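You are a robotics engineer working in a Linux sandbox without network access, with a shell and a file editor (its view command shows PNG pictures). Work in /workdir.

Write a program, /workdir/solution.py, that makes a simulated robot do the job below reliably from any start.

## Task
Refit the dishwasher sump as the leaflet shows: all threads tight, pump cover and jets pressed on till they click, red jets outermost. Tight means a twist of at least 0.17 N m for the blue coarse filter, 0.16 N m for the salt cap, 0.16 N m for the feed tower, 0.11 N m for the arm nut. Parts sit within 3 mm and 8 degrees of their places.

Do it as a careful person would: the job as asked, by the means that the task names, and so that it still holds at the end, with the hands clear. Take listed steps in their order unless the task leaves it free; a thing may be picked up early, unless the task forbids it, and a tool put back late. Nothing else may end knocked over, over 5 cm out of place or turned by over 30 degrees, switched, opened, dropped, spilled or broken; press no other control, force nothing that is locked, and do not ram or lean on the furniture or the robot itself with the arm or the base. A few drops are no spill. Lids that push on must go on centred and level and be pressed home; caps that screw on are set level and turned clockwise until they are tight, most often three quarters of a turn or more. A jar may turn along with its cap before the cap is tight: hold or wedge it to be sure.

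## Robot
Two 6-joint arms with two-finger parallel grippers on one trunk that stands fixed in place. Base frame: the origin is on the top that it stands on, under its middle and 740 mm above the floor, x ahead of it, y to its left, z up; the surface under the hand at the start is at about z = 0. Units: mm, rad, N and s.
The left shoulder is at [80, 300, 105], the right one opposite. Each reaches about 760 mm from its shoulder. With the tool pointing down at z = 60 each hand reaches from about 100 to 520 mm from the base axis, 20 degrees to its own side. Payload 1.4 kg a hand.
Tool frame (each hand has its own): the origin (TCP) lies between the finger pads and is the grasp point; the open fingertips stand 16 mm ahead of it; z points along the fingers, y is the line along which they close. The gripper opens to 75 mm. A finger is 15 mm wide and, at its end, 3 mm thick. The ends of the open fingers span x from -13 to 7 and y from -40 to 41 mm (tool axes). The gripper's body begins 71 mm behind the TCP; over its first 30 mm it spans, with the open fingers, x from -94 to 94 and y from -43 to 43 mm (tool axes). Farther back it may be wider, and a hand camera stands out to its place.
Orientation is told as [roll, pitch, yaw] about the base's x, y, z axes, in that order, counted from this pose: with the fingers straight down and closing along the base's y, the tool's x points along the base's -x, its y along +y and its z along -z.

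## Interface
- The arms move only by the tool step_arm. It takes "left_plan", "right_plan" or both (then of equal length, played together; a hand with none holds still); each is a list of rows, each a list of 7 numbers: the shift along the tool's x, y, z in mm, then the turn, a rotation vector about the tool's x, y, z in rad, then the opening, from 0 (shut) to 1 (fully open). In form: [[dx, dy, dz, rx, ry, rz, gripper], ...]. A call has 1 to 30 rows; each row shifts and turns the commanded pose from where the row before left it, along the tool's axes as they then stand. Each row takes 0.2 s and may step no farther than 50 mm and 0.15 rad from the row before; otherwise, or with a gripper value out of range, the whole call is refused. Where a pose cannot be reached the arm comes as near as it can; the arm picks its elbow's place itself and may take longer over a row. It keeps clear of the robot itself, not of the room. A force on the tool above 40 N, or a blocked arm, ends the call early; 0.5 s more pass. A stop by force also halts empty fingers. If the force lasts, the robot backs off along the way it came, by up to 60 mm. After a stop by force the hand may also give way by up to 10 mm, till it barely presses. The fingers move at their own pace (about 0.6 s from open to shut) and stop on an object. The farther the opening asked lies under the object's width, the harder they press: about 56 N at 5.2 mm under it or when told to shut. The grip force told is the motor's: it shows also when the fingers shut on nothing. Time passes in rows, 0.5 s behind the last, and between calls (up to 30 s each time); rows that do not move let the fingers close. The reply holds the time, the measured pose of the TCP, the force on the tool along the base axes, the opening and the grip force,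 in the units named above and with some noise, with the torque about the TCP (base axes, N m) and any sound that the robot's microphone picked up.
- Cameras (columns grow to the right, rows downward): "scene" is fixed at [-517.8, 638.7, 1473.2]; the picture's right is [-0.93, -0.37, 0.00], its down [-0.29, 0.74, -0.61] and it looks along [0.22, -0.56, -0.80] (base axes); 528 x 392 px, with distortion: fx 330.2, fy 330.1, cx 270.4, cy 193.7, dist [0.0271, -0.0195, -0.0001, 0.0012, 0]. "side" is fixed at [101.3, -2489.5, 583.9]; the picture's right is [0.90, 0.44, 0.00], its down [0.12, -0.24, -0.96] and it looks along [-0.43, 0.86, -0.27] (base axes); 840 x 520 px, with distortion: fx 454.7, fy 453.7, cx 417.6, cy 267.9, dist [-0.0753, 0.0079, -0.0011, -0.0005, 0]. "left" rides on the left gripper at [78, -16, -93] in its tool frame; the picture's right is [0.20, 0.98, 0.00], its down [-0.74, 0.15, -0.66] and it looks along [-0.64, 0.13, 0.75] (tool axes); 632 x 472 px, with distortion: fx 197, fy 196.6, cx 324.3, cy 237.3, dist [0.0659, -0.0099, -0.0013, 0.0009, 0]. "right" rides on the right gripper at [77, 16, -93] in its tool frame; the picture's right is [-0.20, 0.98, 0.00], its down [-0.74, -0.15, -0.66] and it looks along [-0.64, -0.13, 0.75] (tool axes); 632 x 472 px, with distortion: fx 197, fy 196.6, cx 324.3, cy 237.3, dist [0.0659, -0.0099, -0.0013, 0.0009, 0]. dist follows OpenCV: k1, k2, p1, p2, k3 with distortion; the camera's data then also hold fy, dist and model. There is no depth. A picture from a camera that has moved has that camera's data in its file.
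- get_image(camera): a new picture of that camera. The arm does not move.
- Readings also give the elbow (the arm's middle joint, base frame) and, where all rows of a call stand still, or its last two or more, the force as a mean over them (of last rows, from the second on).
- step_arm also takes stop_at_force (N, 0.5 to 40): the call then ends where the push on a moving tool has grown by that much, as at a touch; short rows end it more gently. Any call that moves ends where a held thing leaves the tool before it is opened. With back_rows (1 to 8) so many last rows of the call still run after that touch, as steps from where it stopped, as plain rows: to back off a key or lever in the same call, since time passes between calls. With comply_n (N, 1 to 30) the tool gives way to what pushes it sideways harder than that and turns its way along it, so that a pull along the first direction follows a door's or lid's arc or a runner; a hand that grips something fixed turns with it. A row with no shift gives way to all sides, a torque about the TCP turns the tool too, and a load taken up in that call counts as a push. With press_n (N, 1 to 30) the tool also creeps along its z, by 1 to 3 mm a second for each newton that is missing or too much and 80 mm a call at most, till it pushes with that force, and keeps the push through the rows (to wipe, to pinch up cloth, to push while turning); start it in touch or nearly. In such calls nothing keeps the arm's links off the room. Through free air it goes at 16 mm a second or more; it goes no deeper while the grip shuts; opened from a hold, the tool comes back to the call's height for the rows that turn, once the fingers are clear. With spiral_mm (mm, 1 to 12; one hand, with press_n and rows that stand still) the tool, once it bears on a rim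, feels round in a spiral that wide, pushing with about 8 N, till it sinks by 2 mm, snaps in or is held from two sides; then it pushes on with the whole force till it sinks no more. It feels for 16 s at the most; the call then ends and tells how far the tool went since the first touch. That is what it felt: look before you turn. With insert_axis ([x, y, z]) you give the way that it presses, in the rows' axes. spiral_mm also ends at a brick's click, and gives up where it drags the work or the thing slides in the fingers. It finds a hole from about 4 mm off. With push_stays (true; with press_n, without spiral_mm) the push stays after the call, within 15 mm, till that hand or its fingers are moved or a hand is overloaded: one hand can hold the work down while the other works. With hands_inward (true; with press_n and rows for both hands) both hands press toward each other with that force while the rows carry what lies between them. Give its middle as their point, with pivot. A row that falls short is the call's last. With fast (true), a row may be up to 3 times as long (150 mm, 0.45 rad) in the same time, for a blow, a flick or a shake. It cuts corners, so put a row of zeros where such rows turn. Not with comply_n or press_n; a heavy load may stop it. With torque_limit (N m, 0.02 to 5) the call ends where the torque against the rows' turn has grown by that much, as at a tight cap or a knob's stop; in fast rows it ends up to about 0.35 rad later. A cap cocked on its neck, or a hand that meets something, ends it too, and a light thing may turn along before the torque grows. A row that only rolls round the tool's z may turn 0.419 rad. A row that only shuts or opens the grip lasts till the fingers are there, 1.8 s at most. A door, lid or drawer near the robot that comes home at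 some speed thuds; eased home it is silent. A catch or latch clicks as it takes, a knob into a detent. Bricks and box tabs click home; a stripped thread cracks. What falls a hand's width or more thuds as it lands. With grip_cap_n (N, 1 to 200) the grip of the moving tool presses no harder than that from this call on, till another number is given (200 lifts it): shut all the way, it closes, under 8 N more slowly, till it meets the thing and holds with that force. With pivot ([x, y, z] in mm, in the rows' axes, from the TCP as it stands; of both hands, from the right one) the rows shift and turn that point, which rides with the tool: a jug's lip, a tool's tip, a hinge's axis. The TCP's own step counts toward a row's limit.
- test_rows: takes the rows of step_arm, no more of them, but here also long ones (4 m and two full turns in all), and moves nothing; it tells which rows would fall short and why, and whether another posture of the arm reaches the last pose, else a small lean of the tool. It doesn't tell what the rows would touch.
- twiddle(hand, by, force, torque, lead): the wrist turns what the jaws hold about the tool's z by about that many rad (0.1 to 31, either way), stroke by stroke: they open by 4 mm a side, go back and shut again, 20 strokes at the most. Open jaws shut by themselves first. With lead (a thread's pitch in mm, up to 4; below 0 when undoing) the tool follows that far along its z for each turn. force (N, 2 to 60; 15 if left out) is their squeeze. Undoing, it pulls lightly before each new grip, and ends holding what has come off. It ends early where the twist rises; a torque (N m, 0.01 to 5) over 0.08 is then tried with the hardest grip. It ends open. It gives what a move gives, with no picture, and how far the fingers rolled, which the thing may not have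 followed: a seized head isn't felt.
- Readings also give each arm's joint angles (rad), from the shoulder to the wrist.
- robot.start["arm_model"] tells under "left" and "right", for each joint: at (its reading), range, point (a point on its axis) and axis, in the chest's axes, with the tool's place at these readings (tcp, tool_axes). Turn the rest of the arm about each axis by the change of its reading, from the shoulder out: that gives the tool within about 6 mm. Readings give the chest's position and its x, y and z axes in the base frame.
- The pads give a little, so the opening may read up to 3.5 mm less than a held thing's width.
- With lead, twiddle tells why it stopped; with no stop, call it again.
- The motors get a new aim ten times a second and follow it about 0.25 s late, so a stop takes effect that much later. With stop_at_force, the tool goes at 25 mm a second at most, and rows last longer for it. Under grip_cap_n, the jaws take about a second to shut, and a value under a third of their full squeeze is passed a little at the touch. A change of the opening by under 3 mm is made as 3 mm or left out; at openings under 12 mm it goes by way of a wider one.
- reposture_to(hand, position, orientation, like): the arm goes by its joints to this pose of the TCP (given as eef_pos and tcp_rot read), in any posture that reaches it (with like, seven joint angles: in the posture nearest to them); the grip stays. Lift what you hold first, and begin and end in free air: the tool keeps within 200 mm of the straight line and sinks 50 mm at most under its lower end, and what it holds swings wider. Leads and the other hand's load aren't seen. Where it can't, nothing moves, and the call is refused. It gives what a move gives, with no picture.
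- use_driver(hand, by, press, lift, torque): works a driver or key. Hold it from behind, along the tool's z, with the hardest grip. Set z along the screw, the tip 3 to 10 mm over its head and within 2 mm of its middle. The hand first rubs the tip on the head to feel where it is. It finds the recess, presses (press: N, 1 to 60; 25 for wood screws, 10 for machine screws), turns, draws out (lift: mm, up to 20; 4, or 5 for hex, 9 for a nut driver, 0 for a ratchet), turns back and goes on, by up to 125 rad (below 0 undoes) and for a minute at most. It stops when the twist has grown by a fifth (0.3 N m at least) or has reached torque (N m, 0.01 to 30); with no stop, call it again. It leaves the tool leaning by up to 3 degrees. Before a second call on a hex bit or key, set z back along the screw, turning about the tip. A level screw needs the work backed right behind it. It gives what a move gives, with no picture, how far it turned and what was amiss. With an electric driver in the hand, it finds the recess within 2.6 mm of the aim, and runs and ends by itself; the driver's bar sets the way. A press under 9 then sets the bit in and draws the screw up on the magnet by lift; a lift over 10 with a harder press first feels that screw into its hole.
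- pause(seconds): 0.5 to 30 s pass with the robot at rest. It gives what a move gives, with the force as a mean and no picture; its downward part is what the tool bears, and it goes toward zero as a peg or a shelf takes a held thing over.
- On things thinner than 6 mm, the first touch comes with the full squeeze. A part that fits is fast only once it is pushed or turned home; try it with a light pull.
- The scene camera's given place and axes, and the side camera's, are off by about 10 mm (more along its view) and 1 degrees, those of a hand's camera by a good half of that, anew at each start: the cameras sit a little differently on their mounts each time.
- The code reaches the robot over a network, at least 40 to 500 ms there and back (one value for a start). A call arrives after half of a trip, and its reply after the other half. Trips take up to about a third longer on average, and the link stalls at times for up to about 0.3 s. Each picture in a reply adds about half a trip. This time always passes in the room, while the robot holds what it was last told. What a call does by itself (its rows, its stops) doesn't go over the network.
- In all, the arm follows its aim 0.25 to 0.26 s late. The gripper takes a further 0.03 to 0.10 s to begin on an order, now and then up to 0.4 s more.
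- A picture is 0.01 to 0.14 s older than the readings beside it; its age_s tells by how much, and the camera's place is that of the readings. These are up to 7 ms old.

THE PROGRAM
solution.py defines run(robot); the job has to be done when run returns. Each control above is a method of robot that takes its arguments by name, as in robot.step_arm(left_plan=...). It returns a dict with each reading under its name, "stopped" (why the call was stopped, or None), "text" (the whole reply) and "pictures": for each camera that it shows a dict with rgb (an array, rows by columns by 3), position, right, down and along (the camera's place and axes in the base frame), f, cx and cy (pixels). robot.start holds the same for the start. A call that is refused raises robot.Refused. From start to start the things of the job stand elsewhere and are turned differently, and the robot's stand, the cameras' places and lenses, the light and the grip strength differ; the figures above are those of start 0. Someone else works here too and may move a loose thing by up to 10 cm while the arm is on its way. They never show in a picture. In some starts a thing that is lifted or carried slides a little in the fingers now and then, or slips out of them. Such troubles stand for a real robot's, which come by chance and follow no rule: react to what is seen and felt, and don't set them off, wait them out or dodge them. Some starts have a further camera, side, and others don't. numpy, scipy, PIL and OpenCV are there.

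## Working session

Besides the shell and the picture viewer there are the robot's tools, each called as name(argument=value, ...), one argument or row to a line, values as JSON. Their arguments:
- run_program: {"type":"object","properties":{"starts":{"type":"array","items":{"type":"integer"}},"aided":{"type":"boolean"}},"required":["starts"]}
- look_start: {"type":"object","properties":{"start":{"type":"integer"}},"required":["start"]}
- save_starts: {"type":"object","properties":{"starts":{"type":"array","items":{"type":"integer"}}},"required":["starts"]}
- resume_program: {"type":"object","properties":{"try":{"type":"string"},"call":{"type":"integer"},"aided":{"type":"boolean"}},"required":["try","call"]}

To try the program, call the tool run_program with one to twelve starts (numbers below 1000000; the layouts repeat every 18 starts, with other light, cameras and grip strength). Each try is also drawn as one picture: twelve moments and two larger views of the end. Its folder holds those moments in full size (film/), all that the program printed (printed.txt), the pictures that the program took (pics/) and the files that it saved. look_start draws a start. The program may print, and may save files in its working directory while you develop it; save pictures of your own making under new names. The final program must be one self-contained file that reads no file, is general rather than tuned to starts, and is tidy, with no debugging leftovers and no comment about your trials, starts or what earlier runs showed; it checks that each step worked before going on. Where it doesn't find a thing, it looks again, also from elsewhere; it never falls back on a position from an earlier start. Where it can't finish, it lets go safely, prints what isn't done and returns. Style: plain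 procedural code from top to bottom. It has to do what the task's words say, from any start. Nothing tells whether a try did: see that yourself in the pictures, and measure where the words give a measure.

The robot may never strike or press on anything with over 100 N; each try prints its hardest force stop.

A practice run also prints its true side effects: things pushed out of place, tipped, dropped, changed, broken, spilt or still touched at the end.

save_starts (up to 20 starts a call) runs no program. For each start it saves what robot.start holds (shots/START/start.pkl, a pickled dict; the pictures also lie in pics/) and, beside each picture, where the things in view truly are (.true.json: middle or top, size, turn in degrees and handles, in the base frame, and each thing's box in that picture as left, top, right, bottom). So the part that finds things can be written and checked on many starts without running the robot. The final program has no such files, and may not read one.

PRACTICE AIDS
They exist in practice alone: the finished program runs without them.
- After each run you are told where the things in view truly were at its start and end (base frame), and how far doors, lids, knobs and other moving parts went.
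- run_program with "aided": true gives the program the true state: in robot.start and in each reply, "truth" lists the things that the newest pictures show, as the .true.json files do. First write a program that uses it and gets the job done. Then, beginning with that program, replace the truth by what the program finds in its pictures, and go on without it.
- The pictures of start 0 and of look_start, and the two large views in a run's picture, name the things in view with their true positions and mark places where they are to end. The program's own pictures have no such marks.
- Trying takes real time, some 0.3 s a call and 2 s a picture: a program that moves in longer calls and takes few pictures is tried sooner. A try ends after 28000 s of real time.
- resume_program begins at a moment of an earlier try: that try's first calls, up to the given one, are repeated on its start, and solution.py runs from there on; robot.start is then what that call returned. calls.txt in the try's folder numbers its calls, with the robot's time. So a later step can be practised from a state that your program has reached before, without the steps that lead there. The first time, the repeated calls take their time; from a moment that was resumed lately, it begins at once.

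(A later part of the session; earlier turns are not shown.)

```bash
cd /workdir; sed -n 1,290p src/i_handling.py
```

```text
from h_planning import *

# ---------------------------------------------------------------- looking closely


def travel(job, arm, T):
    """Takes a hand through free air to a pose, once the other is at rest."""
    for other in job.arms.values():
        if other is not arm and norm(other.q - joints_to(other, rest_pose(other))) > 0.3:
            follow(job, other, way_to(job, other, rest_pose(other)))
    for caution in (1, 2, 4):
        reply = follow(job, arm, way_to(job, arm, T, caution))
        if norm(difference(true_pose(arm), T)[:3]) < 25 and not reply["stopped"]:
            return
    raise Setback("the hand did not get through")


def views_of(job, part, point):
    """Two close views of a place, by the hand that sees it best."""
    offers = [(arm, *look_poses(job, arm, part, point)) for arm in job.arms.values()]
    arm, poses, _ = min(offers, key=lambda o: o[2] + 0.5 * (norm(o[0].q - joints_to(o[0], rest_pose(o[0]))) < 0.3))
    arm.opening, views = 75, []
    for T in poses:
        travel(job, arm, T)
        views.append(look(job, arm))
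    return views


def overview(job):
    views = []
    for arm in job.arms.values():
        arm.opening = 75
        for place in SURVEY:
            travel(job, arm, polar_pose(arm, *place))
            views.append(look(job, arm))
            views[-1].slopes = None
    return views


def inspect(job, part):
    """Finds a part's pose from close by. Where it isn't, the search widens, up to the whole bench."""
    for least in (0.43, 0.4, 0.36):
        places, tried = [] if part.T is None else [apply(part.T, part.middle)], []
        places += part.places
        while places and len(tried) < 4:
            point = places.pop(0)
            if any(norm(point - p) < 25 for p in tried):
                continue
            tried.append(point)
            views = views_of(job, part, point)
            if views and norm((point - seat_of(job, part).T[:3, 3])[:2]) < 40 and see_on_seat(job, part, views):
                return
            found = seek(job, views, part, point, 50, 12) if views else []
            note(job, "  inspect", point, views and views[0].arm.name, [(f.score, apply(f.T, part.middle), np.degrees(angle_between(f.T[:3, 2], UP))) for f in found[:4]])
            for view in views: snap(job, view, part, found[0].T if found else frame(p=point), "inspect %.2f" % (found[0].score if found else 0))  # DEV
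            expected = found and part.score > 0.4 and norm(apply(found[0].T, part.middle) - apply(part.T, part.middle)) < 10
            if found and found[0].score > least - 0.1 * expected:
                part.T, part.score = learn_height(job, views[0], part, found[0].T), max(found[0].score, SURE + 0.01)
                return
            around = seek(job, views, part, point, 170) if views else []
            places = [apply(f.T, part.middle) for f in around[:1] if f.score > 0.3] + places
        find_parts(job, overview(job), [part])
    raise Unfinished("the " + part.name + " was not found")


def see_again(job, part, view, slack):
    """Corrects the pose of a part that has been seen, and makes sure that it is still there."""
    tilt = 0.015 if part.T[2, 2] > 0.998 else 0.05
    spread = [slack, slack, 1 + min(height_doubt(view, part.T[:3, 3]), slack), tilt, tilt, 0.06]
    found = max((fit([view], part.shape, part.T, belief(part.T, part.middle, spread), mounted(job, part), shift, (5, 3))
                 for shift in (0, int(3 * slack))), key=lambda f: f.score)
    contrast = colour_contrast(view, part, found.T, found.T)
    note(job, "  again", difference(found.T, part.T)[:3], found.score, found.count, contrast)
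    snap(job, view, part, found.T, "again %.2f" % found.score)
    if found.count > 15 and (found.score < 0.33 or contrast < 0.1 and part.colour != "grey"):
        part.seated = False
        raise Setback("it is no longer where it was")
    part.T = found.T


def see_load(job, arm, view):
    """Finds how the part lies in the fingers: it can slide along the pads and pivot between them."""
    part, T = arm.load, view.tool @ arm.held
    pinch, found = apply(inverse(arm.held), 8 * UP), None
    for slack, angle in [(1, 0), (2, 0), (2, .2), (2, -.2), (2, .45), (2, -.45), (2, .7), (2, -.7)]:
        T0 = swung(T, apply(T, pinch), angle * view.tool[:3, 1])
        pivoting = 0.002 * min(part.size, 30) * slack
        prior = belief(T0, pinch, [2.5 * slack, 1.2, 2.5 * slack, .03, pivoting, .03], view.tool[:3, :3])
        other = fit([view], part.shape, T0, prior, mounted(job, part), 12 * (slack - 1), (6, 3))
        if found is None or other.score > found.score + max(0.04, 6 / (1 + found.count)):
            found = other
        if found.score > 0.6:
            break
    note(job, "  load", difference(inverse(view.tool) @ found.T, arm.held) * (1, 1, 1, 57.3, 57.3, 57.3), found.score, found.count, "y", (inverse(view.tool) @ found.T)[1, 3])
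    snap(job, view, part, found.T, "load %.2f" % found.score)
    if found.score > 0.3:
        part.T, arm.held = found.T, inverse(view.tool) @ found.T


def see_support(job, part, view):
    """Corrects the pose of the tower or the spray arm, for a part that goes on it; tells whether that was seen."""
    if part.kind not in SUPPORTS:
        return True
    under = part_of(job, SUPPORTS[part.kind])
    others = mounted(job, under) + [(part.shape, part.T)] * (part.T is not None and not part.seated)
    T0 = frame(upright(under.T), apply(job.sump, (*TOWER_SEAT, SEATS[under.kind][1])))
    prior = [1.5, 1.5, 1, .01, .01]
    tries = [fit([view], under.shape, T0, prior + [0.02], others, reaches=reaches) for reaches in ((3,), (8, 4))]
    for angle in sorted(np.arange(-7, 9) * np.pi / 16, key=abs) * (under.kind == "spray arm"):
        if max(f.score for f in tries) < 0.5:
            tries.append(fit([view], under.shape, T0 @ frame(turns(2, angle)), prior + [0.1], others, reaches=(16, 8, 4)))
    found = max(tries, key=lambda f: f.score)
    note(job, "  support", difference(found.T, T0) * (1, 1, 1, 57.3, 57.3, 57.3), found.score, found.count, len(tries))
    snap(job, view, under, found.T, "support %.2f" % found.score)
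    move_seated(job, under, found.T if found.score > 0.37 else T0)
    return found.score > 0.37


def see_sump(job):
    """Looks at the sump anew, which may have been pushed, and at the spray arm, which turns freely."""
    spray_arm = part_of(job, "spray arm")
    allow_drift(job, 2)
    for view in views_of(job, spray_arm, apply(job.sump, 60 * UP))[1:]:
        if spray_arm.seated:
            see_support(job, part_of(job, "jet"), view)


def upright(T):
    return turn(aligning(T[:3, 2], UP)) @ T[:3, :3]


def move_seated(job, part, T):
    """Notes a new pose of a part on the sump; the jets go along with the spray arm."""
    for jet in job.parts:
        if jet.kind == "jet" and jet.seated and part.kind == "spray arm":
            jet.T = T @ inverse(part.T) @ jet.T
    part.T = T


def skew(job, part):
    """The angle by which the spray arm is off the sump's long axis."""
    x, y, _ = job.sump[:3, :3].T @ part.T[:3, 0]
    return np.arctan2(y, x) % np.pi - np.pi / 2


def see_on_seat(job, part, views):
    """Tells whether a part is seen at its seat, and notes whether it sits there centred, level and low enough."""
    see_support(job, part, views[0])
    seat, others = seat_of(job, part), mounted(job, part)
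    last = seat.T if part.T is None else part.T
    swing = .15 if part.kind == "spray arm" else .01
    snug = max((fit(views, part.shape, frame(upright(last), (*seat.T[:2, 3], z)), [.8, .8, 3, .015, .015, swing], others, reaches=(5, 3))
                for z in {seat.T[2, 3], seat.bearing, np.clip(last[2, 3], seat.T[2, 3], seat.rim)}), key=lambda f: f.score)
    free = max((fit(views, part.shape, T, belief(T, part.middle, [5, 5, 5, .2, .2, swing]), others, reaches=(10, 5, 3), seed=seed)
                for T in (snug.T, last) for seed in range(2)), key=lambda f: f.score)
    found = snug if snug.score > free.score - 0.08 else free
    depths = np.arange(-9, 10.)[:, None] * (found is free and len(views) == 1)
    feet = found.T[:3, 3] + depths * unit(found.T[:3, 3] - views[0].T[:3, 3])
    miss = norm(feet - feet.clip(seat.T[:3, 3] - 2 * UP, (*seat.T[:2, 3], seat.bearing + 1))).min()
    note(job, "  on seat", "snug", snug.T[:3, 3] - seat.T[:3, 3], snug.score, "free", free.T[:3, 3] - seat.T[:3, 3], np.degrees(angle_between(free.T[:3, 2], UP)), free.score, snug.count, "miss", miss)
    snap(job, views[0], part, found.T, "seat %.2f" % found.score)
    seen = found.score > 0.4 and (part.colour == "grey" or max(colour_contrast(v, part, found.T, found.T) for v in views) > 0.15)
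    part.seated = seen and miss < 2.8 and angle_between(found.T[:3, 2], UP) < 0.12
    if seen:
        move_seated(job, part, snug.T if part.seated else found.T)
        part.score = 1.
    return seen


# ---------------------------------------------------------------- taking and putting down


def close_on(job, arm, part, G, width, tolerance=1.5):
    """Brings the open hand to the grasp G on a part, and shuts it."""
    opening = arm.opening
    settle(job, arm, part.T @ G, 8 * UP, tolerance, 3)
    miss = apply(inverse(true_pose(arm)), apply(part.T @ G, 8 * UP)) - 8 * UP
    if norm(miss) > 5.5:
        raise Setback("the hand did not get down to it")
    set_grip(job, arm, 0)
    note(job, "  grip", arm.name, "miss", miss, "width", arm.width, width, "F", arm.force)
    if not -5.8 < arm.width - width < 2.5:
        set_grip(job, arm, opening)
        raise Setback("the fingers did not close on it as they should")
    arm.load, arm.held = part, shifted(inverse(G), miss * (1, 0, 1))


def grip(job, arm, part, T, width, opening, above):
    """Closes a hand on a part, aiming anew by a look from above and by one from right at it."""
    G, arm.opening = inverse(part.T) @ T, opening
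    travel(job, arm, above)
    see_again(job, part, look(job, arm), 2 if part.seated else 6)
    glide(job, arm, part.T @ G, 12)
    if not part.seated:
        see_again(job, part, look(job, arm), 2.5)
    close_on(job, arm, part, G, width)


def held_down(job, arm):
    """Tells by a light pull whether the load is fast to what it sits on."""
    follow(job, arm, [arm.q], down=0)
    T = true_pose(arm)
    glide(job, arm, shifted(T, 7 * UP), down=0)
    note(job, "    pull", (true_pose(arm) - T)[:3, 3], "F", arm.force)
    return true_pose(arm)[2, 3] < T[2, 3] + 2.5


def lift(job, arm):
    """Raises the load clear of what it rests on, and sees how it lies in the fingers."""
    part, seat = arm.load, seat_of(job, arm.load)
    on_seat = norm((part.T - seat.T)[:2, 3]) < 15
    if on_seat and part.T[2, 3] < seat.rim + 3 and held_down(job, arm):
        part.seated = True
        let_go(job, arm, lambda T: shifted(T, 35 * UP))
        raise Setback("it has caught on its seat")
    part.seated, T = False, true_pose(arm)
    rise = max(14, seat.rim + 10 - part.T[2, 3]) if on_seat else 14
    follow(job, arm, line(arm, T, shifted(T, rise * UP)) + [joints_to(arm, backed_off(shifted(T, (rise - 14) * UP), 40))], 14)
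    see_load(job, arm, look(job, arm))


def pick(job, part, move):
    part.failed.append((move.hand, move.pick))
    grip(job, move.arm, part, move.pick, move.width, move.opening, backed_off(move.pick, 40))
    job.origin = part.T
    lift(job, move.arm)
    part.failed.pop()


def lower(job, arm, P, least):
    """Lowers the load, turned as P and over its place, until it is held up or its foot is at the least height."""
    goal = arm.load.T[2, 3]
    while goal > least and arm.load.T[2, 3] < goal + 2.5:
        goal = max(min(arm.load.T[2, 3], goal) - 7, least)
        glide(job, arm, shifted(P, (goal - P[2, 3]) * UP) @ inverse(arm.held), 4, down=0)
        note(job, "    lower", goal - P[2, 3], (arm.load.T - P)[:3, 3], "F", arm.force)


def let_go(job, arm, away):
    """Eases the push, opens, and draws the hand back to a pose that the function gives."""
    follow(job, arm, [arm.q], down=1)
    arm.load = None
    set_grip(job, arm, arm.width + 12)
    glide(job, arm, away(true_pose(arm)), 16)


def put_down(job, arm, places):
    """Sets the load down on the best of some resting poses that the hand can reach."""
    part, G = arm.load, inverse(arm.held)
    poses, costs = resting_costs(job, arm, part, places, G[None], np.array([arm.width + 9]))
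    costs = costs[:, 0] + 0.5 * (places[:, 2, 2] < 0.9) + 1.5 * (np.arange(len(places)) > 0)
    if costs.min() >= BARRED:
        raise Setback("it cannot be put down as it is held")
    P = poses[costs.argmin(), 0] @ arm.held
    note(job, "  put down", P[:3, 3], np.degrees(angle_between(P[:3, 2], UP)), costs.min())
    travel(job, arm, backed_off(P @ G, 25))
    see_load(job, arm, look(job, arm))
    glide(job, arm, shifted(P, 4 * UP) @ inverse(arm.held), 12)
    lower(job, arm, P, P[2, 3] - 17)
    let_go(job, arm, lambda T: backed_off(T, 45))
    part.T, part.places = rested(job, part, part.T), []


# ---------------------------------------------------------------- fitting


def wiggle(job, arm, P, radius):
    """Rubs the load round a small circle, so that it drops over the rim that holds it up."""
    T = shifted(P, (arm.load.T[2, 3] - P[2, 3]) * UP) @ inverse(arm.held)
    circle = np.vstack([radius * SPINS[::3, :3, 0], radius * EX, 0 * EX])
    follow(job, arm, joints_to(arm, shifted(T, circle)), 0.75 * radius, down=5)
    note(job, "    wiggle", radius, (arm.load.T - P)[:3, 3], "F", arm.force)


def rub_down(job, arm, P):
    """Lowers the load, rubbing it round where it is held up; tells whether it has got down onto its seat."""
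    part, seat = arm.load, seat_of(job, arm.load)
    for radius in (1, 2.5, 4.5, 2.5, 0):
        lower(job, arm, P, seat.bearing - 4)
        if part.T[2, 3] < min(seat.bearing + 2.5, seat.rim - 4) or not radius:
            return part.T[2, 3] < seat.bearing + 3
        wiggle(job, arm, P, radius)


def tipping(T, x):
    """How the spray arm turns from the pose T once a push on the nipple at x has taken up the play of its bearing."""
    return PLAY * np.sign(x) * T[:3, 1]


def slip_over(job, arm, P):
```

```bash
cd /workdir; sed -n 290,560p src/i_handling.py
```

```text
def slip_over(job, arm, P):
    """Lowers a jet and sees whether it is over its nipple. If it stands on top, that tells how far it is from the camera."""
    part, under = arm.load, part_of(job, "spray arm")
    lower(job, arm, P, P[2, 3] - PLAY * abs(part.nipple) - 1)
    wiggle(job, arm, P, 1.2)
    view = make_view(take_picture(job, arm), np.eye(4))
    place_view(arm, view)
    sight, before = unit(part.T[:3, 3] - view.T[:3, 3]), part.T
    see_load(job, arm, view)
    x, y, _ = apply(inverse(under.T), part.T[:3, 3])
    poses = [under.T @ frame(turns(2, angle)) for angle in (0, y / x)]
    found = max((fit([view], under.shape, swung(T, apply(T, 9 * UP), tipping(T, x)), [1.5, 1.5, 1.5, .02, .02, .03],
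                     mounted(job, under) + [(part.shape, part.T)], reaches=reaches)
                 for T in poses for reaches in ((3,), (10, 5, 3))), key=lambda f: f.score)
    snap(job, view, under, found.T, "tipped %.2f" % found.score)
    if found.score < 0.37:
        return False
    move_seated(job, under, frame(upright(found.T), under.T[:3, 3]))
    foot, depth = apply(found.T, (part.nipple, 0, JET_FOOT)), np.clip(sight @ (before - part.T)[:3, 3], -4, 4)
    misses = part.T[:3, 3] + depth * sight - foot - np.linspace(0, 3, 7)[:, None] * found.T[:3, 2]
    along = misses @ sight
    doubt = np.hypot(along / 2.5, norm(misses - along[:, None] * sight) / 0.6).min()
    if doubt > 3:
        depth = np.clip(depth + (8.6 - misses[0, 2]) * sight[2] / (sight[2] ** 2 + 0.04), -4, 4)
    note(job, "  slip", misses[0], "sight", sight * 100, "doubt", doubt, "depth", depth, "score", found.score, "tilt", np.degrees(angle_between(found.T[:3, 2], UP)))
    part.T = shifted(part.T, depth * sight)
    arm.held = inverse(view.tool) @ part.T
    return doubt <= 3


def insert(job, arm):
    """Puts the load on its seat. Returns its pose there in the middle of a stroke, and the range of turn round that."""
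    part = arm.load
    (P,), (cost,), (span,) = seat_costs(job, arm, part, shifted(inverse(arm.held), 2.5 * UP)[None], arm.width)
    if cost >= BARRED:
        raise Setback("it cannot be fitted as it is held")
    R = P[:3, :3] @ turns(2, span)
    if part.kind == "jet":
        R = turn(tipping(part_of(job, "spray arm").T, part.nipple)) @ R
    for attempt in range(4):
        seat = seat_of(job, part)
        T = frame(R, (*seat.T[:2, 3], seat.rim + 9)) @ inverse(arm.held)
        if attempt:
            glide(job, arm, shifted(true_pose(arm), (seat.rim + 7 - part.T[2, 3]) * UP), 10, down=0)
        (glide if attempt else travel)(job, arm, T)
        view = look(job, arm)
        if not (attempt and part.kind == "jet"):
            see_load(job, arm, view)
        see_support(job, part, view)
        seat = seat_of(job, part)
        P = frame(R, seat.T[:3, 3])
        T = shifted(P, (seat.rim + 3.5 - P[2, 3]) * UP) @ inverse(arm.held)
        if ease(arm, T) < 0:
            raise Setback("it has slid too far in the fingers")
        glide(job, arm, T)
        settle(job, arm, T, arm.held[:3, 3], 0.8, 5)
        note(job, "  hover", (part.T - P)[:3, 3], np.degrees(angle_between(part.T[:3, 2], UP)), "rim", seat.rim - P[2, 3], "bearing", seat.bearing - P[2, 3])
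        part.seated = (slip_over if part.kind == "jet" else rub_down)(job, arm, P) or clicked(job, part)
        allow_drift(job, 0.7)
        if part.seated:
            return frame(R @ turns(2, -span), (*seat.T[:2, 3], min(part.T[2, 3], seat.bearing))), span
    raise Setback("it does not go onto its seat")


def arc(arm, P, G, first, last):
    """Joint readings that take the grasp G round a part's axis, from one angle to another counted from its pose P."""
    return joints_to(arm, P @ frame(turns(2, np.linspace(first, last, int(abs(last - first) / 0.1) + 2)[1:])) @ G)


def stroke(job, arm, P, span):
    """Turns the load clockwise through one stroke, in small steps once it resists; tells whether it is tight."""
    part, at = arm.load, span
    while at > 0.05 - span:
        goal = at - 0.07 if part.firm else -span
        reply = follow(job, arm, arc(arm, P, inverse(arm.held), at, goal), down=4, **{} if part.firm else {"torque_limit": 0.15})
        now = turn_vector(part.T[:3, :3] @ P[:3, :3].T)[2]
        part.turned, at = part.turned + at - (now if reply["stopped"] else goal), now if reply["stopped"] else goal
        twist = arm.torque[2] + np.cross(true_pose(arm)[:3, 3] - P[:3, 3], arm.force)[2] / 1000
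        note(job, "    stroke", np.degrees(part.turned), np.degrees([at, now]), "tz", twist, "F", arm.force, (part.T - P)[:3, 3], bool(reply["stopped"]))
        extra = twist - np.median(part.idle)
        part.firm = part.firm + 1 if reply["stopped"] or extra > 0.12 else 0
        if extra > 2.3 * THREADS[part.kind][0] or part.firm > 9:
            return True
        if not part.firm:
            part.idle.append(twist)
    return False


def tighten(job, arm, P, span, G, width):
    """Screws the load down stroke by stroke; tells whether it has come up tight."""
    part, seat = arm.load, seat_of(job, arm.load)
    pitch = THREADS[part.kind][1]
    for count in range(int(((seat.bearing - seat.T[2, 3]) / pitch + 1.5) * np.pi / span)):
        if stroke(job, arm, P, span):
            return True
        follow(job, arm, [arm.q], down=1)
        P[2, 3] = max(P[2, 3] - pitch * span / np.pi, seat.T[2, 3] - 1)
        arm.load, part.T = None, P @ frame(turns(2, span))
        set_grip(job, arm, min(width + 12, 75))
        follow(job, arm, arc(arm, P, G, -span, span), 46)
        if count % 5 == 3:
            see_again(job, part, look(job, arm), 1)
            P[:3, 3] = part.T[:3, 3]
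            part.T = P @ frame(turns(2, span))
        close_on(job, arm, part, G, width, 2)
    return False


def clicked(job, part):
    return part.kind in SNAPS and job.clicks > 0


def press_home(job, arm):
    """Pushes the load down harder and harder until it clicks."""
    part, q = arm.load, arm.q
    part.presses += 1
    for force in (9, 14, 19, 24, 30):
        if not clicked(job, part):
            follow(job, arm, [q], down=force)
            note(job, "    press", force, (part.T - seat_of(job, part).T)[:3, 3], "F", arm.force, job.clicks)


def leave_seated(job, arm):
    """Lets go of the load on its seat, and makes sure that it sits there: by its click, by a look, or by two more."""
    part = arm.load
    let_go(job, arm, lambda T: shifted(T, 35 * UP))
    allow_drift(job, 1.5 if part.kind in THREADS else 0.5)
    see_on_seat(job, part, [look(job, arm)])
    if clicked(job, part):
        part.T, part.seated, part.fast = seat_of(job, part).T, True, True
    if not part.seated:
        see_on_seat(job, part, views_of(job, part, apply(seat_of(job, part).T, part.middle)) or [look(job, arm)])
    if not part.seated:
        part.fast = False
        raise Setback("it does not sit on its seat")


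def seat_load(job, arm):
    """Puts the load on its seat, starts its thread or presses it home, and lets go."""
    part = arm.load
    P, span = insert(job, arm)
    part.turned, part.firm, part.idle, part.presses = 0, 0, [0.06], 0
    if part.kind in THREADS:
        stroke(job, arm, P, span)
    elif part.kind in SNAPS and true_pose(arm)[2, 2] < -0.65:
        press_home(job, arm)
    leave_seated(job, arm)


def bring(job, part):
    """Takes a part to its seat, or to a place from which it can be taken better."""
    inspect(job, part)
    if part.seated:
        return
    move = plan(job, part, 7) or plan(job, part, 3.5)
    if move is None:
        raise Setback("no hand can take it where it lies")
    note(job, "  plan", move.arm.name, move.cost, "lean", np.degrees(np.arctan2(move.G[0, 2], -move.G[2, 2])), move.width, "joints", joints_to(move.arm, move.pick).round(2).tolist(), move.place is not None)
    arm = move.arm
    pick(job, part, move)
    if move.place is not None:
        put_down(job, arm, np.vstack([move.place[None], free_places(job, part)]))
    else:
        seat_load(job, arm)


def take_seated(job, part):
    """Grips a part on its seat in the way that suits turning or pressing it best."""
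    G, widths, own = grasps_of(part, job.arms["left"])
    offers = [(arm, *seat_costs(job, arm, part, G, widths[0])) for arm in job.arms.values()]
    costs = np.array([costs + own for _, _, costs, _ in offers])
    k, g = np.unravel_index(costs.argmin(), costs.shape)
    if costs.min() >= BARRED:
        raise Unfinished("no hand can work on the " + part.name)
    arm, P, span = offers[k][0], frame(offers[k][1][g, :3, :3], part.T[:3, 3]), offers[k][3][g]
    part.T = P @ frame(turns(2, span))
    grip(job, arm, part, part.T @ G[g], widths[g], min(widths[g] + 14, 75), shifted(part.T @ G[g], 35 * UP))
    P[:3, 3] = part.T[:3, 3]
    return arm, P, span, G[g], widths[g]


def straighten(job, part):
    """Turns the spray arm by a nipple or a jet until it lies along the sump, which then bears the push on the jets."""
    jets = {jet.nipple: jet for jet in job.parts if jet.kind == "jet" and jet.seated}
    G = grasps_of(part_of(job, "jet"), job.arms["left"])[0]
    G, offers = (SPINS[:, None] @ G[G[:, 2, 2] < -0.6][::2]).reshape(-1, 4, 4), []
    for x, share, arm in [(x, share, arm) for x in NIPPLES for share in (1, 0.5) for arm in job.arms.values()]:
        angles, width = -skew(job, part) * share * np.linspace(0, 1, 3), 15.8 if x in jets else 7.6
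        T = (part.T @ frame(turns(2, angles)) @ frame(p=(x, 0, JET_FOOT - 1.3 * (x not in jets))))[:, None] @ G
        costs = pose_costs(job, arm, jets.get(x), T, width + 14, shifted(T, 35 * UP)).max(0) + G[:, 2, 2]
        offers.append((costs.min() + 9 * (1 - share) + 60 / abs(x), arm, T[0, costs.argmin()], angles[-1], width))
    cost, arm, T, angle, width = min(offers, key=lambda o: o[0])
    if cost > BARRED / 2:
        raise Setback("no hand can turn it")
    note(job, "  straighten", arm.name, cost, np.degrees(angle), T[:3, 3])
    grip(job, arm, part, T, width, width + 14, shifted(T, 35 * UP))
    before = part.T
    follow(job, arm, arc(arm, before, inverse(arm.held), 0, angle), 14, down=0)
    after, part.T = part.T, before
    move_seated(job, part, after)
    leave_seated(job, arm)


def fasten(job, part):
    """Screws or presses home a part that sits on its seat. One that stays loose is set on anew."""
    if part.kind == "spray arm":
        part.fast = abs(skew(job, part)) < 0.1
        if not part.fast:
            straighten(job, part)
    elif part.kind in THREADS:
        arm, *hold = take_seated(job, part)
        if tighten(job, arm, *hold):
            leave_seated(job, arm)
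            part.fast = part.T[2, 3] < seat_of(job, part).T[2, 3] + 3 + 1.5 * part.checked
            part.firm, part.checked = 1, True
        else:
            lift(job, arm)
            seat_load(job, arm)
    elif part.kind in SNAPS:
        arm = take_seated(job, part)[0]
        if part.presses < 4:
            press_home(job, arm)
            leave_seated(job, arm)
        else:
            lift(job, arm)
            seat_load(job, arm)
    else:
        part.fast = True


def recover(job):
    """Frees both hands after a setback; what they still hold is put down."""
    for arm in job.arms.values():
        part = arm.load
        if part and arm.width > 3 and not (part.seated or clicked(job, part)):
            for way in (lay_aside, drop_gently):
                try:
                    if arm.load and arm.width > 3:
                        way(job, arm)
                except Setback:
                    pass
        if arm.load:
            arm.load = None
            if not part.seated:
                part.score, part.T, part.places = 0., rested(job, part, part.T), []
            set_grip(job, arm, max(arm.width + 12, 30))
        if true_pose(arm)[2, 3] < 190:
            glide(job, arm, backed_off(true_pose(arm), 35), 12)


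def lay_aside(job, arm):
    if arm.load.T[2, 3] < seat_of(job, arm.load).rim + 10:
        lift(job, arm)
    put_down(job, arm, np.vstack([free_places(job, arm.load), job.origin[None]]))


def drop_gently(job, arm):
    """Lets go of the load just over the place that it came from, however it is held."""
    part = arm.load
    T = true_pose(arm)
    P = rested(job, part, shifted(part.T, apply(job.origin, part.middle) - apply(part.T, part.middle)))
    follow(job, arm, way_to(job, arm, shifted(P, 25 * UP) @ inverse(arm.held)))
    lower(job, arm, P, P[2, 3] - 8)
    let_go(job, arm, lambda T: backed_off(T, 45))
```

```bash
cd /workdir; cat dev/sb.py; cat dev/harness.py | head -120; python dev/sb.py 019 30 SETBACK 34 14
```

```text
import sys,re
# sb.py run start pattern before after [nth]
run,s,pat,b,a=sys.argv[1:6]; L=[l for l in open(f'/workdir/runs/{run}_start{s}/log.txt').read().split('\n') if not re.match(r'    sump 0|  ! \d+ t \S+ stops so far: \d+$',l)]
idx=[i for i,l in enumerate(L) if re.search(pat,l)]
if len(sys.argv)>6: idx=[idx[int(k)] for k in sys.argv[6].split(',')]
last=-1
for i in idx:
    for k in range(max(i-int(b),last+1,0),min(i+int(a)+1,len(L))): print(re.sub(r' wall.*','',L[k])[:190]); last=k
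    print('--')
from dbg import *
import j_job, traceback, resource
from j_job import *
TN={'impeller':'pump impeller','coarse filter':'blue coarse filter','bearing ring':'yellow bearing ring'}
def fmt(x):
    if isinstance(x,(float,np.floating)): return '%.2f'%x
    if isinstance(x,np.ndarray): return '['+' '.join('%.1f'%v for v in x.ravel())+']'
    if isinstance(x,(list,tuple)): return '('+' '.join(map(fmt,x))+')'
    return str(x)
class Logger(Spy):
    def __init__(s,robot): Spy.__init__(s,robot); s.k=0; s.last=[]; s.t0=time.time(); s.cur='x'; os.makedirs('snaps',exist_ok=True)
    def note_truth(s,r):
        if r.get('truth'):
            s.last=r['truth']
            for t in s.last:
                if t['name']=='dishwasher sump': s.sump=t
    def note(s,*a):
        if isinstance(a[0],str) and a[0]=='PART': s.cur=a[1].replace(' ','_'); a=a+('call',s.n,'t',s.t,'wall',time.time()-s.t0,'cpu',time.process_time(),'MB',resource.getrusage(0).ru_maxrss//1024)
        s.say(*map(fmt,a))
        if a[0]=='SETBACK':
            s.sb=s.__dict__.get('sb',0)+1
            if s.sb>10: raise SystemError('too many setbacks')
        if time.time()-s.t0>5400 and a[0]=='SETBACK': raise SystemError('too long')
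    def snap(s,job,view,part,T,label):
        s.k+=1; im=overlay(view,[(part.shape,T)],apply(T,part.middle),max(70,3.2*min(part.size,100)),220)
        cv2.putText(im,'%d %s p%d'%(s.k,label,s.pics),(3,12),0,0.4,(0,0,0),3); cv2.putText(im,'%d %s p%d'%(s.k,label,s.pics),(3,12),0,0.4,(255,255,0),1)
        cv2.imwrite('snaps/%03d_%s.jpg'%(s.k,s.cur),im[...,::-1])
        if s.last and hasattr(s,'sump') and s.__dict__.get('sump'):
            su=s.sump; S=frame(turns(2,np.radians((su['yaw']+180)%180-90)),[*su['centre'][:2],0]); mine=apply(S@inverse(job.sump),apply(T,part.middle))
            ts=[t for t in s.last if t['name']==TN.get(part.name,part.name)]
            if ts:
                t=min(ts,key=lambda t:norm(t['centre']-mine)); s.say('      #%d p%d %s: mine-true'%(s.k,s.pics,label),fmt(mine-t['centre']),'true',t['centre'],'tilt',t.get('tilt'),'yaw',t['yaw'],t.get('foot_top_z'))
                return
        s.say('      #%d p%d %s'%(s.k,s.pics,label))
    def keep(s,job):
        d=dict(job.__dict__); d.pop('robot'); pickle.dump(Record(**d),open(f'job{s.n}.pkl','wb')); s.say('KEEP',s.n)
    def resumed(s,job):
        if s.start['t']==0: return job
        w=open('/workdir/tmp/resume.txt').read().split('\n'); f,n=w[0].split(); job=pickle.load(open(f,'rb')); job.robot=s; s.n=int(n)
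        for p in job.parts:
            for k,v in new_part(*PARTS[0]).__dict__.items(): p.__dict__.setdefault(k,v)
        exec('\n'.join(w[1:]),globals(),dict(job=job,start=s.start)); return job
    def __getattr__(s,m):
        if m in ('sump',): raise AttributeError(m)
        return Spy.__getattr__(s,m)
def run(robot):
    L=Logger(robot)
    try: j_job.run(L)
    except Exception: L.say(traceback.format_exc()); print(traceback.format_exc()[-500:])
    L.note('PART','end')
  hover [-0.4 0.7 12.2] 3.27 rim 8.60 bearing 2.50
    lower 5.15 [4.0 -0.1 10.2] F [0.5 0.5 3.5]
    wiggle 1.20 [1.3 0.7 8.9] F [1.7 -0.4 4.9]
  load [-0.2 0.1 0.4 0.3 0.2 -0.3] 0.48 61 y -0.16
      #125 p125 load 0.48: mine-true [-9.2 -0.5 0.7] true [432.0, 228.0, 139.0] tilt 27 yaw -149.0 [126.0, 152.0]
      #126 p125 tipped 0.55: mine-true [-1.2 -2.4 -0.8] true [422.0, 160.0, 119.0] tilt 4 yaw -96.0 [97.0, 141.0]
  slip [-4.8 1.4 12.8] sight [97.6 -2.7 -21.4] doubt 14.55 depth 4.00 score 0.55 tilt 3.42
  support [-0.7 -3.0 0.1 0.2 -0.5 -0.6] 0.59 259 2
      #127 p126 support 0.59: mine-true [-0.7 -2.0 -0.6] true [422.0, 159.0, 119.0] tilt 0 yaw -97.0 [106.0, 131.0]
  hover [-0.3 -0.3 11.8] 3.47 rim 8.60 bearing 2.50
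    lower 4.84 [2.6 -0.2 8.7] F [-0.6 0.8 2.7]
    wiggle 1.20 [0.2 0.6 7.0] F [-0.5 -0.9 5.3]
  load [0.1 -0.3 -1.0 0.3 0.3 -0.3] 0.51 56 y -0.05
      #128 p127 load 0.51: mine-true [-6.1 -0.4 0.1] true [434.0, 226.0, 139.0] tilt 27 yaw -149.0 [126.0, 152.0]
      #129 p127 tipped 0.58: mine-true [-0.7 -2.2 -1.3] true [422.0, 160.0, 119.0] tilt 4 yaw -97.0 [97.0, 141.0]
  slip [-0.2 -0.5 12.4] sight [97.7 -2.5 -21.2] doubt 15.30 depth 4.00 score 0.58 tilt 3.46
  support [-0.8 -3.0 0.5 0.1 -0.5 -0.8] 0.58 251 2
      #130 p128 support 0.58: mine-true [-0.8 -2.1 -0.2] true [422.0, 159.0, 119.0] tilt 0 yaw -98.0 [106.0, 131.0]
  hover [-0.2 -0.3 12.0] 3.43 rim 8.60 bearing 2.50
    lower 4.99 [3.1 -0.9 8.1] F [-0.8 1.0 1.0]
    wiggle 1.20 [-3.4 1.2 2.1] F [0.8 0.0 4.0]
  load [1.5 -0.1 -2.6 0.3 0.0 -0.4] 0.51 55 y 0.22
      #131 p129 load 0.51: mine-true [-4.4 -1.5 0.6] true [428.0, 228.0, 134.0] tilt 26 yaw -149.0 [121.0, 147.0]
      #132 p129 tipped 0.55: mine-true [-0.4 -3.6 -0.4] true [422.0, 160.0, 119.0] tilt 3 yaw -100.0 [98.0, 141.0]
  slip [-5.8 2.1 6.3] sight [97.4 -2.6 -22.3] doubt 5.05 depth -2.63 score 0.55 tilt 3.41
  support [-0.2 -2.2 -0.1 0.5 -0.6 0.2] 0.56 266 2
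      #133 p130 support 0.56: mine-true [-0.2 -1.3 -0.8] true [422.0, 159.0, 119.0] tilt 0 yaw -100.0 [106.0, 131.0]
  hover [0.3 -0.1 12.7] 3.51 rim 8.60 bearing 2.50
    lower 5.71 [3.2 -1.3 9.6] F [0.5 -0.4 1.6]
    wiggle 1.20 [0.3 -0.5 8.1] F [2.0 0.1 4.4]
  load [-1.4 -1.3 2.1 0.4 0.3 -0.5] 0.58 61 y -1.36
      #134 p131 load 0.58: mine-true [-5.2 -1.5 0.5] true [440.0, 225.0, 139.0] tilt 27 yaw -149.0 [126.0, 152.0]
      #135 p131 tipped 0.57: mine-true [-1.2 -2.0 -0.9] true [422.0, 160.0, 119.0] tilt 3 yaw -101.0 [98.0, 141.0]
  slip [-0.4 -2.2 13.0] sight [98.0 -2.9 -19.9] doubt 16.76 depth 4.00 score 0.57 tilt 3.36
SETBACK green jet it does not go onto its seat
    pull [1.7 0.0 5.9] F [-0.2 -0.1 -1.2]
  load [0.2 0.0 -1.1 0.1 0.2 -0.1] 0.59 57 y -0.94
      #136 p132 load 0.59: mine-true [-1.6 -1.7 2.0] true [427.0, 226.0, 181.0] tilt 28 yaw -149.0 [168.0, 195.0]
  put down [250.2 -90.0 11.0] 0.00 2.57
  load [0.5 -0.2 -0.6 0.2 0.0 -0.1] 0.54 57 y -1.12
      #137 p133 load 0.54: mine-true [-1.1 -4.7 1.3] true [243.0, -79.0, 42.0] tilt 27 yaw 164.0 [29.0, 55.0]
    lower -3.44 [-1.7 -1.2 3.1] F [-3.1 3.6 7.5]
  support [-0.5 -0.9 0.2 0.0 -0.2 -1.5] 0.70 197 2
      #138 p135 support 0.70: mine-true [-0.5 0.1 -0.5] true [422.0, 159.0, 119.0] tilt 0 yaw -102.0 [106.0, 131.0]
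  inspect [247.8 -91.7 20.1] left ((0.68 [252.3 -97.9 18.2] 0.12) (0.68 [252.3 -97.9 18.2] 0.11) (0.68 [252.3 -97.8 18.3] 0.14) (0.68 [252.3 -97.9 18.2] 0.10))
      #139 p137 inspect 0.68: mine-true [-2.0 -1.9 -1.8] true [253.0, -95.0, 20.0] tilt 0 yaw 160.0 [11.0, 29.0]
      #140 p137 inspect 0.68: mine-true [-2.0 -1.9 -1.8] true [253.0, -95.0, 20.0] tilt 0 yaw 160.0 [11.0, 29.0]
  plan left 2.91 lean 20.00 15.80 joints (-1.12 0.52 1.53 0.74 -0.04 -0.14) False
  again [0.3 0.3 1.5] 0.69 67 0.76
--
```

```bash
cd /workdir; for n in 0 1 2; do echo ---- $n; python dev/sb.py 019 41 SETBACK 22 6 $n | cut -c1-220; done
```

```text
---- 0
  grip left miss [-0.5 0.0 -0.1] width 48.30 50.40 F [0.7 0.3 1.6]
    stroke 240.00 [-60.0 -59.5] tz 0.07 F [-0.3 -0.5 1.9] [0.9 0.9 -0.9] False
  grip left miss [1.1 -0.4 -0.3] width 47.90 50.40 F [-2.6 2.3 -0.7]
  ! 279 t 479.8 stopped in row 21 (left hand): the torque grew by the amount asked; the commanded pose is now the measured one
    stroke 351.17 [-51.2 -51.2] tz -0.23 F [-1.2 0.0 -0.2] [0.8 0.5 -0.8] True
    stroke 355.18 [-55.2 -52.7] tz 0.31 F [3.1 -0.8 4.3] [0.1 -0.2 -0.8] False
    stroke 359.19 [-59.2 -55.9] tz 0.36 F [1.1 -0.9 1.7] [0.2 -0.4 -0.9] False
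  grip left miss [-0.4 -0.9 -1.3] width 48.30 50.40 F [-1.5 0.3 0.7]
    stroke 363.20 [56.0 58.3] tz 0.34 F [4.7 0.1 5.5] [-0.7 -1.2 -0.4] False
    stroke 367.21 [52.0 55.3] tz 0.66 F [4.1 -3.1 5.6] [-0.6 -1.0 -0.5] False
  on seat snug [-0.3 -0.1 0.4] 0.59 free [0.6 0.7 -0.3] 1.36 0.61 86 miss 0.30
      #54 p66 seat 0.59: mine-true [-0.5 -0.1 -0.1] true [382.0, 242.0, 63.0] tilt 0 yaw -154.0 [37.0, 89.0]
KEEP 291
PART feed tower call 291 t 495.70
  inspect [541.2 731.9 18.4] left ((0.64 [537.1 728.1 19.8] 91.00) (0.64 [537.1 728.1 19.8] 91.08) (0.64 [537.0 728.0 19.8] 91.08) (0.64 [537.1 728.0 19.8] 91.07))
      #55 p68 inspect 0.64: mine-true [-0.3 5.1 2.8] true [532.0, 716.0, 17.0] tilt 91 yaw 68.0 [-4.0, 39.0]
      #56 p68 inspect 0.64: mine-true [-0.3 5.1 2.8] true [532.0, 716.0, 17.0] tilt 91 yaw 68.0 [-4.0, 39.0]
  plan left 6.83 lean 55.00 16.20 joints (0.91 0.87 1.33 0.26 0.36 -1.94) False
  again [-1.0 0.9 1.3] 0.64 203 0.98
      #57 p69 again 0.64: mine-true [-1.5 5.3 3.0] true [532.0, 716.0, 17.0] tilt 91 yaw 68.0 [-4.0, 39.0]
  again [1.7 -3.8 -0.5] 0.59 245 0.90
      #58 p70 again 0.59: mine-true [0.4 3.4 2.9] true [532.0, 715.0, 17.0] tilt 91 yaw 70.0 [-5.0, 39.0]
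SETBACK feed tower the hand did not get down to it
  inspect [537.7 725.5 19.9] left ((0.66 [534.7 726.0 19.0] 90.85) (0.66 [534.6 726.0 19.0] 90.83) (0.66 [534.6 726.0 19.0] 90.84) (0.65 [534.7 726.0 19.0] 90.82))
      #59 p74 inspect 0.66: mine-true [-2.5 2.2 2.0] true [532.0, 716.0, 17.0] tilt 91 yaw 70.0 [-5.0, 39.0]
      #60 p74 inspect 0.66: mine-true [-2.5 2.2 2.0] true [532.0, 716.0, 17.0] tilt 91 yaw 70.0 [-5.0, 39.0]
  plan left 7.13 lean 50.00 16.20 joints (0.96 1.02 1.01 0.63 0.55 -1.98) False
  again [0.2 1.9 1.6] 0.67 201 0.97
      #61 p75 again 0.67: mine-true [-2.3 4.0 3.2] true [532.0, 716.0, 17.0] tilt 91 yaw 70.0 [-5.0, 39.0]
--
---- 1
    stroke 367.21 [52.0 55.3] tz 0.66 F [4.1 -3.1 5.6] [-0.6 -1.0 -0.5] False
  on seat snug [-0.3 -0.1 0.4] 0.59 free [0.6 0.7 -0.3] 1.36 0.61 86 miss 0.30
      #54 p66 seat 0.59: mine-true [-0.5 -0.1 -0.1] true [382.0, 242.0, 63.0] tilt 0 yaw -154.0 [37.0, 89.0]
KEEP 291
PART feed tower call 291 t 495.70
  inspect [541.2 731.9 18.4] left ((0.64 [537.1 728.1 19.8] 91.00) (0.64 [537.1 728.1 19.8] 91.08) (0.64 [537.0 728.0 19.8] 91.08) (0.64 [537.1 728.0 19.8] 91.07))
      #55 p68 inspect 0.64: mine-true [-0.3 5.1 2.8] true [532.0, 716.0, 17.0] tilt 91 yaw 68.0 [-4.0, 39.0]
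      #56 p68 inspect 0.64: mine-true [-0.3 5.1 2.8] true [532.0, 716.0, 17.0] tilt 91 yaw 68.0 [-4.0, 39.0]
  plan left 6.83 lean 55.00 16.20 joints (0.91 0.87 1.33 0.26 0.36 -1.94) False
  again [-1.0 0.9 1.3] 0.64 203 0.98
      #57 p69 again 0.64: mine-true [-1.5 5.3 3.0] true [532.0, 716.0, 17.0] tilt 91 yaw 68.0 [-4.0, 39.0]
  again [1.7 -3.8 -0.5] 0.59 245 0.90
      #58 p70 again 0.59: mine-true [0.4 3.4 2.9] true [532.0, 715.0, 17.0] tilt 91 yaw 70.0 [-5.0, 39.0]
SETBACK feed tower the hand did not get down to it
  inspect [537.7 725.5 19.9] left ((0.66 [534.7 726.0 19.0] 90.85) (0.66 [534.6 726.0 19.0] 90.83) (0.66 [534.6 726.0 19.0] 90.84) (0.65 [534.7 726.0 19.0] 90.82))
      #59 p74 inspect 0.66: mine-true [-2.5 2.2 2.0] true [532.0, 716.0, 17.0] tilt 91 yaw 70.0 [-5.0, 39.0]
      #60 p74 inspect 0.66: mine-true [-2.5 2.2 2.0] true [532.0, 716.0, 17.0] tilt 91 yaw 70.0 [-5.0, 39.0]
  plan left 7.13 lean 50.00 16.20 joints (0.96 1.02 1.01 0.63 0.55 -1.98) False
  again [0.2 1.9 1.6] 0.67 201 0.97
      #61 p75 again 0.67: mine-true [-2.3 4.0 3.2] true [532.0, 716.0, 17.0] tilt 91 yaw 70.0 [-5.0, 39.0]
  again [1.8 -2.5 -0.7] 0.66 231 0.91
      #62 p76 again 0.66: mine-true [-0.4 1.7 2.4] true [532.0, 716.0, 17.0] tilt 91 yaw 70.0 [-5.0, 39.0]
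SETBACK feed tower the hand did not get down to it
  inspect [536.8 725.5 19.4] left ((0.66 [537.1 727.7 17.4] 91.17) (0.66 [537.1 727.7 17.4] 91.16) (0.66 [537.1 727.7 17.4] 91.16) (0.66 [537.1 727.8 17.3] 91.18))
      #63 p80 inspect 0.66: mine-true [-0.2 3.8 0.4] true [532.0, 716.0, 17.0] tilt 91 yaw 70.0 [-5.0, 39.0]
      #64 p80 inspect 0.66: mine-true [-0.2 3.8 0.4] true [532.0, 716.0, 17.0] tilt 91 yaw 70.0 [-5.0, 39.0]
  plan left 8.26 lean -70.00 16.20 joints (0.69 0.98 0.89 0.67 0.00 1.04) True
  again [-1.5 -0.4 1.2] 0.63 128 0.73
      #65 p81 again 0.63: mine-true [-1.9 3.1 1.9] true [532.0, 716.0, 17.0] tilt 91 yaw 70.0 [-5.0, 39.0]
--
---- 2
      #146 p147 tipped 0.61: mine-true [-0.4 -1.6 -1.9] true [422.0, 160.0, 119.0] tilt 4 yaw -87.0 [97.0, 141.0]
  slip [1.5 1.3 8.8] sight [98.0 -13.5 14.6] doubt 9.54 depth -0.99 score 0.61 tilt 3.01
  support [-1.1 -0.2 -0.2 0.5 0.4 -0.6] 0.56 323 2
      #147 p148 support 0.56: mine-true [-0.9 -0.3 -0.9] true [422.0, 159.0, 119.0] tilt 0 yaw -86.0 [106.0, 131.0]
  hover [-0.2 0.3 11.4] 3.48 rim 8.60 bearing 2.50
    lower 4.44 [1.5 -0.1 6.7] F [0.1 0.8 1.0]
    lower -2.56 [3.9 -0.3 5.2] F [-0.7 1.5 2.3]
    wiggle 1.20 [-0.9 0.3 3.8] F [2.2 -0.8 3.3]
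  load [-0.4 0.1 0.8 -0.0 -0.2 0.0] 0.69 57 y -0.31
      #148 p149 load 0.69: mine-true [-2.7 -0.7 -0.6] true [419.0, 228.0, 136.0] tilt 4 yaw -162.0 [127.0, 146.0]
      #149 p149 tipped 0.65: mine-true [-2.4 -1.0 -1.5] true [422.0, 160.0, 119.0] tilt 4 yaw -84.0 [97.0, 141.0]
  slip [2.5 0.1 8.8] sight [98.0 -13.8 14.2] doubt 9.04 depth -1.30 score 0.65 tilt 3.17
  support [-0.1 -1.1 -0.3 0.5 0.1 1.3] 0.53 342 2
      #150 p150 support 0.53: mine-true [0.1 -1.2 -1.0] true [422.0, 159.0, 119.0] tilt 0 yaw -84.0 [106.0, 131.0]
  hover [0.5 0.6 12.6] 3.40 rim 8.60 bearing 2.50
    lower 5.57 [1.3 0.2 6.9] F [0.3 1.1 0.3]
    lower -1.43 [3.2 0.1 5.2] F [0.8 0.9 2.2]
    wiggle 1.20 [-0.1 1.2 3.8] F [2.3 0.1 4.6]
  load [-0.4 0.1 0.8 0.0 -0.0 -0.1] 0.65 54 y -0.38
      #151 p151 load 0.65: mine-true [-3.5 -1.1 -1.7] true [418.0, 228.0, 137.0] tilt 4 yaw -161.0 [127.0, 146.0]
      #152 p151 tipped 0.62: mine-true [-2.0 -1.2 -1.6] true [422.0, 160.0, 119.0] tilt 4 yaw -83.0 [97.0, 141.0]
  slip [2.1 0.0 8.7] sight [98.1 -12.9 14.6] doubt 8.94 depth -1.10 score 0.62 tilt 3.12
SETBACK green jet it does not go onto its seat
    pull [0.4 -0.4 7.5] F [-0.8 1.5 -0.8]
  load [-0.5 0.0 0.8 0.2 0.1 -0.4] 0.72 68 y -0.46
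      #153 p152 load 0.72: mine-true [-3.5 0.2 0.6] true [396.0, 231.0, 178.0] tilt 4 yaw -161.0 [169.0, 188.0]
  put down [270.5 -68.9 21.4] 90.70 2.56
  load [-0.3 0.1 0.6 -0.0 -0.2 0.1] 0.68 68 y -0.39
      #154 p153 load 0.68: mine-true [-3.4 -3.1 2.0] true [275.0, -64.0, 46.0] tilt 90 yaw -48.0 [35.0, 57.0]
--
```

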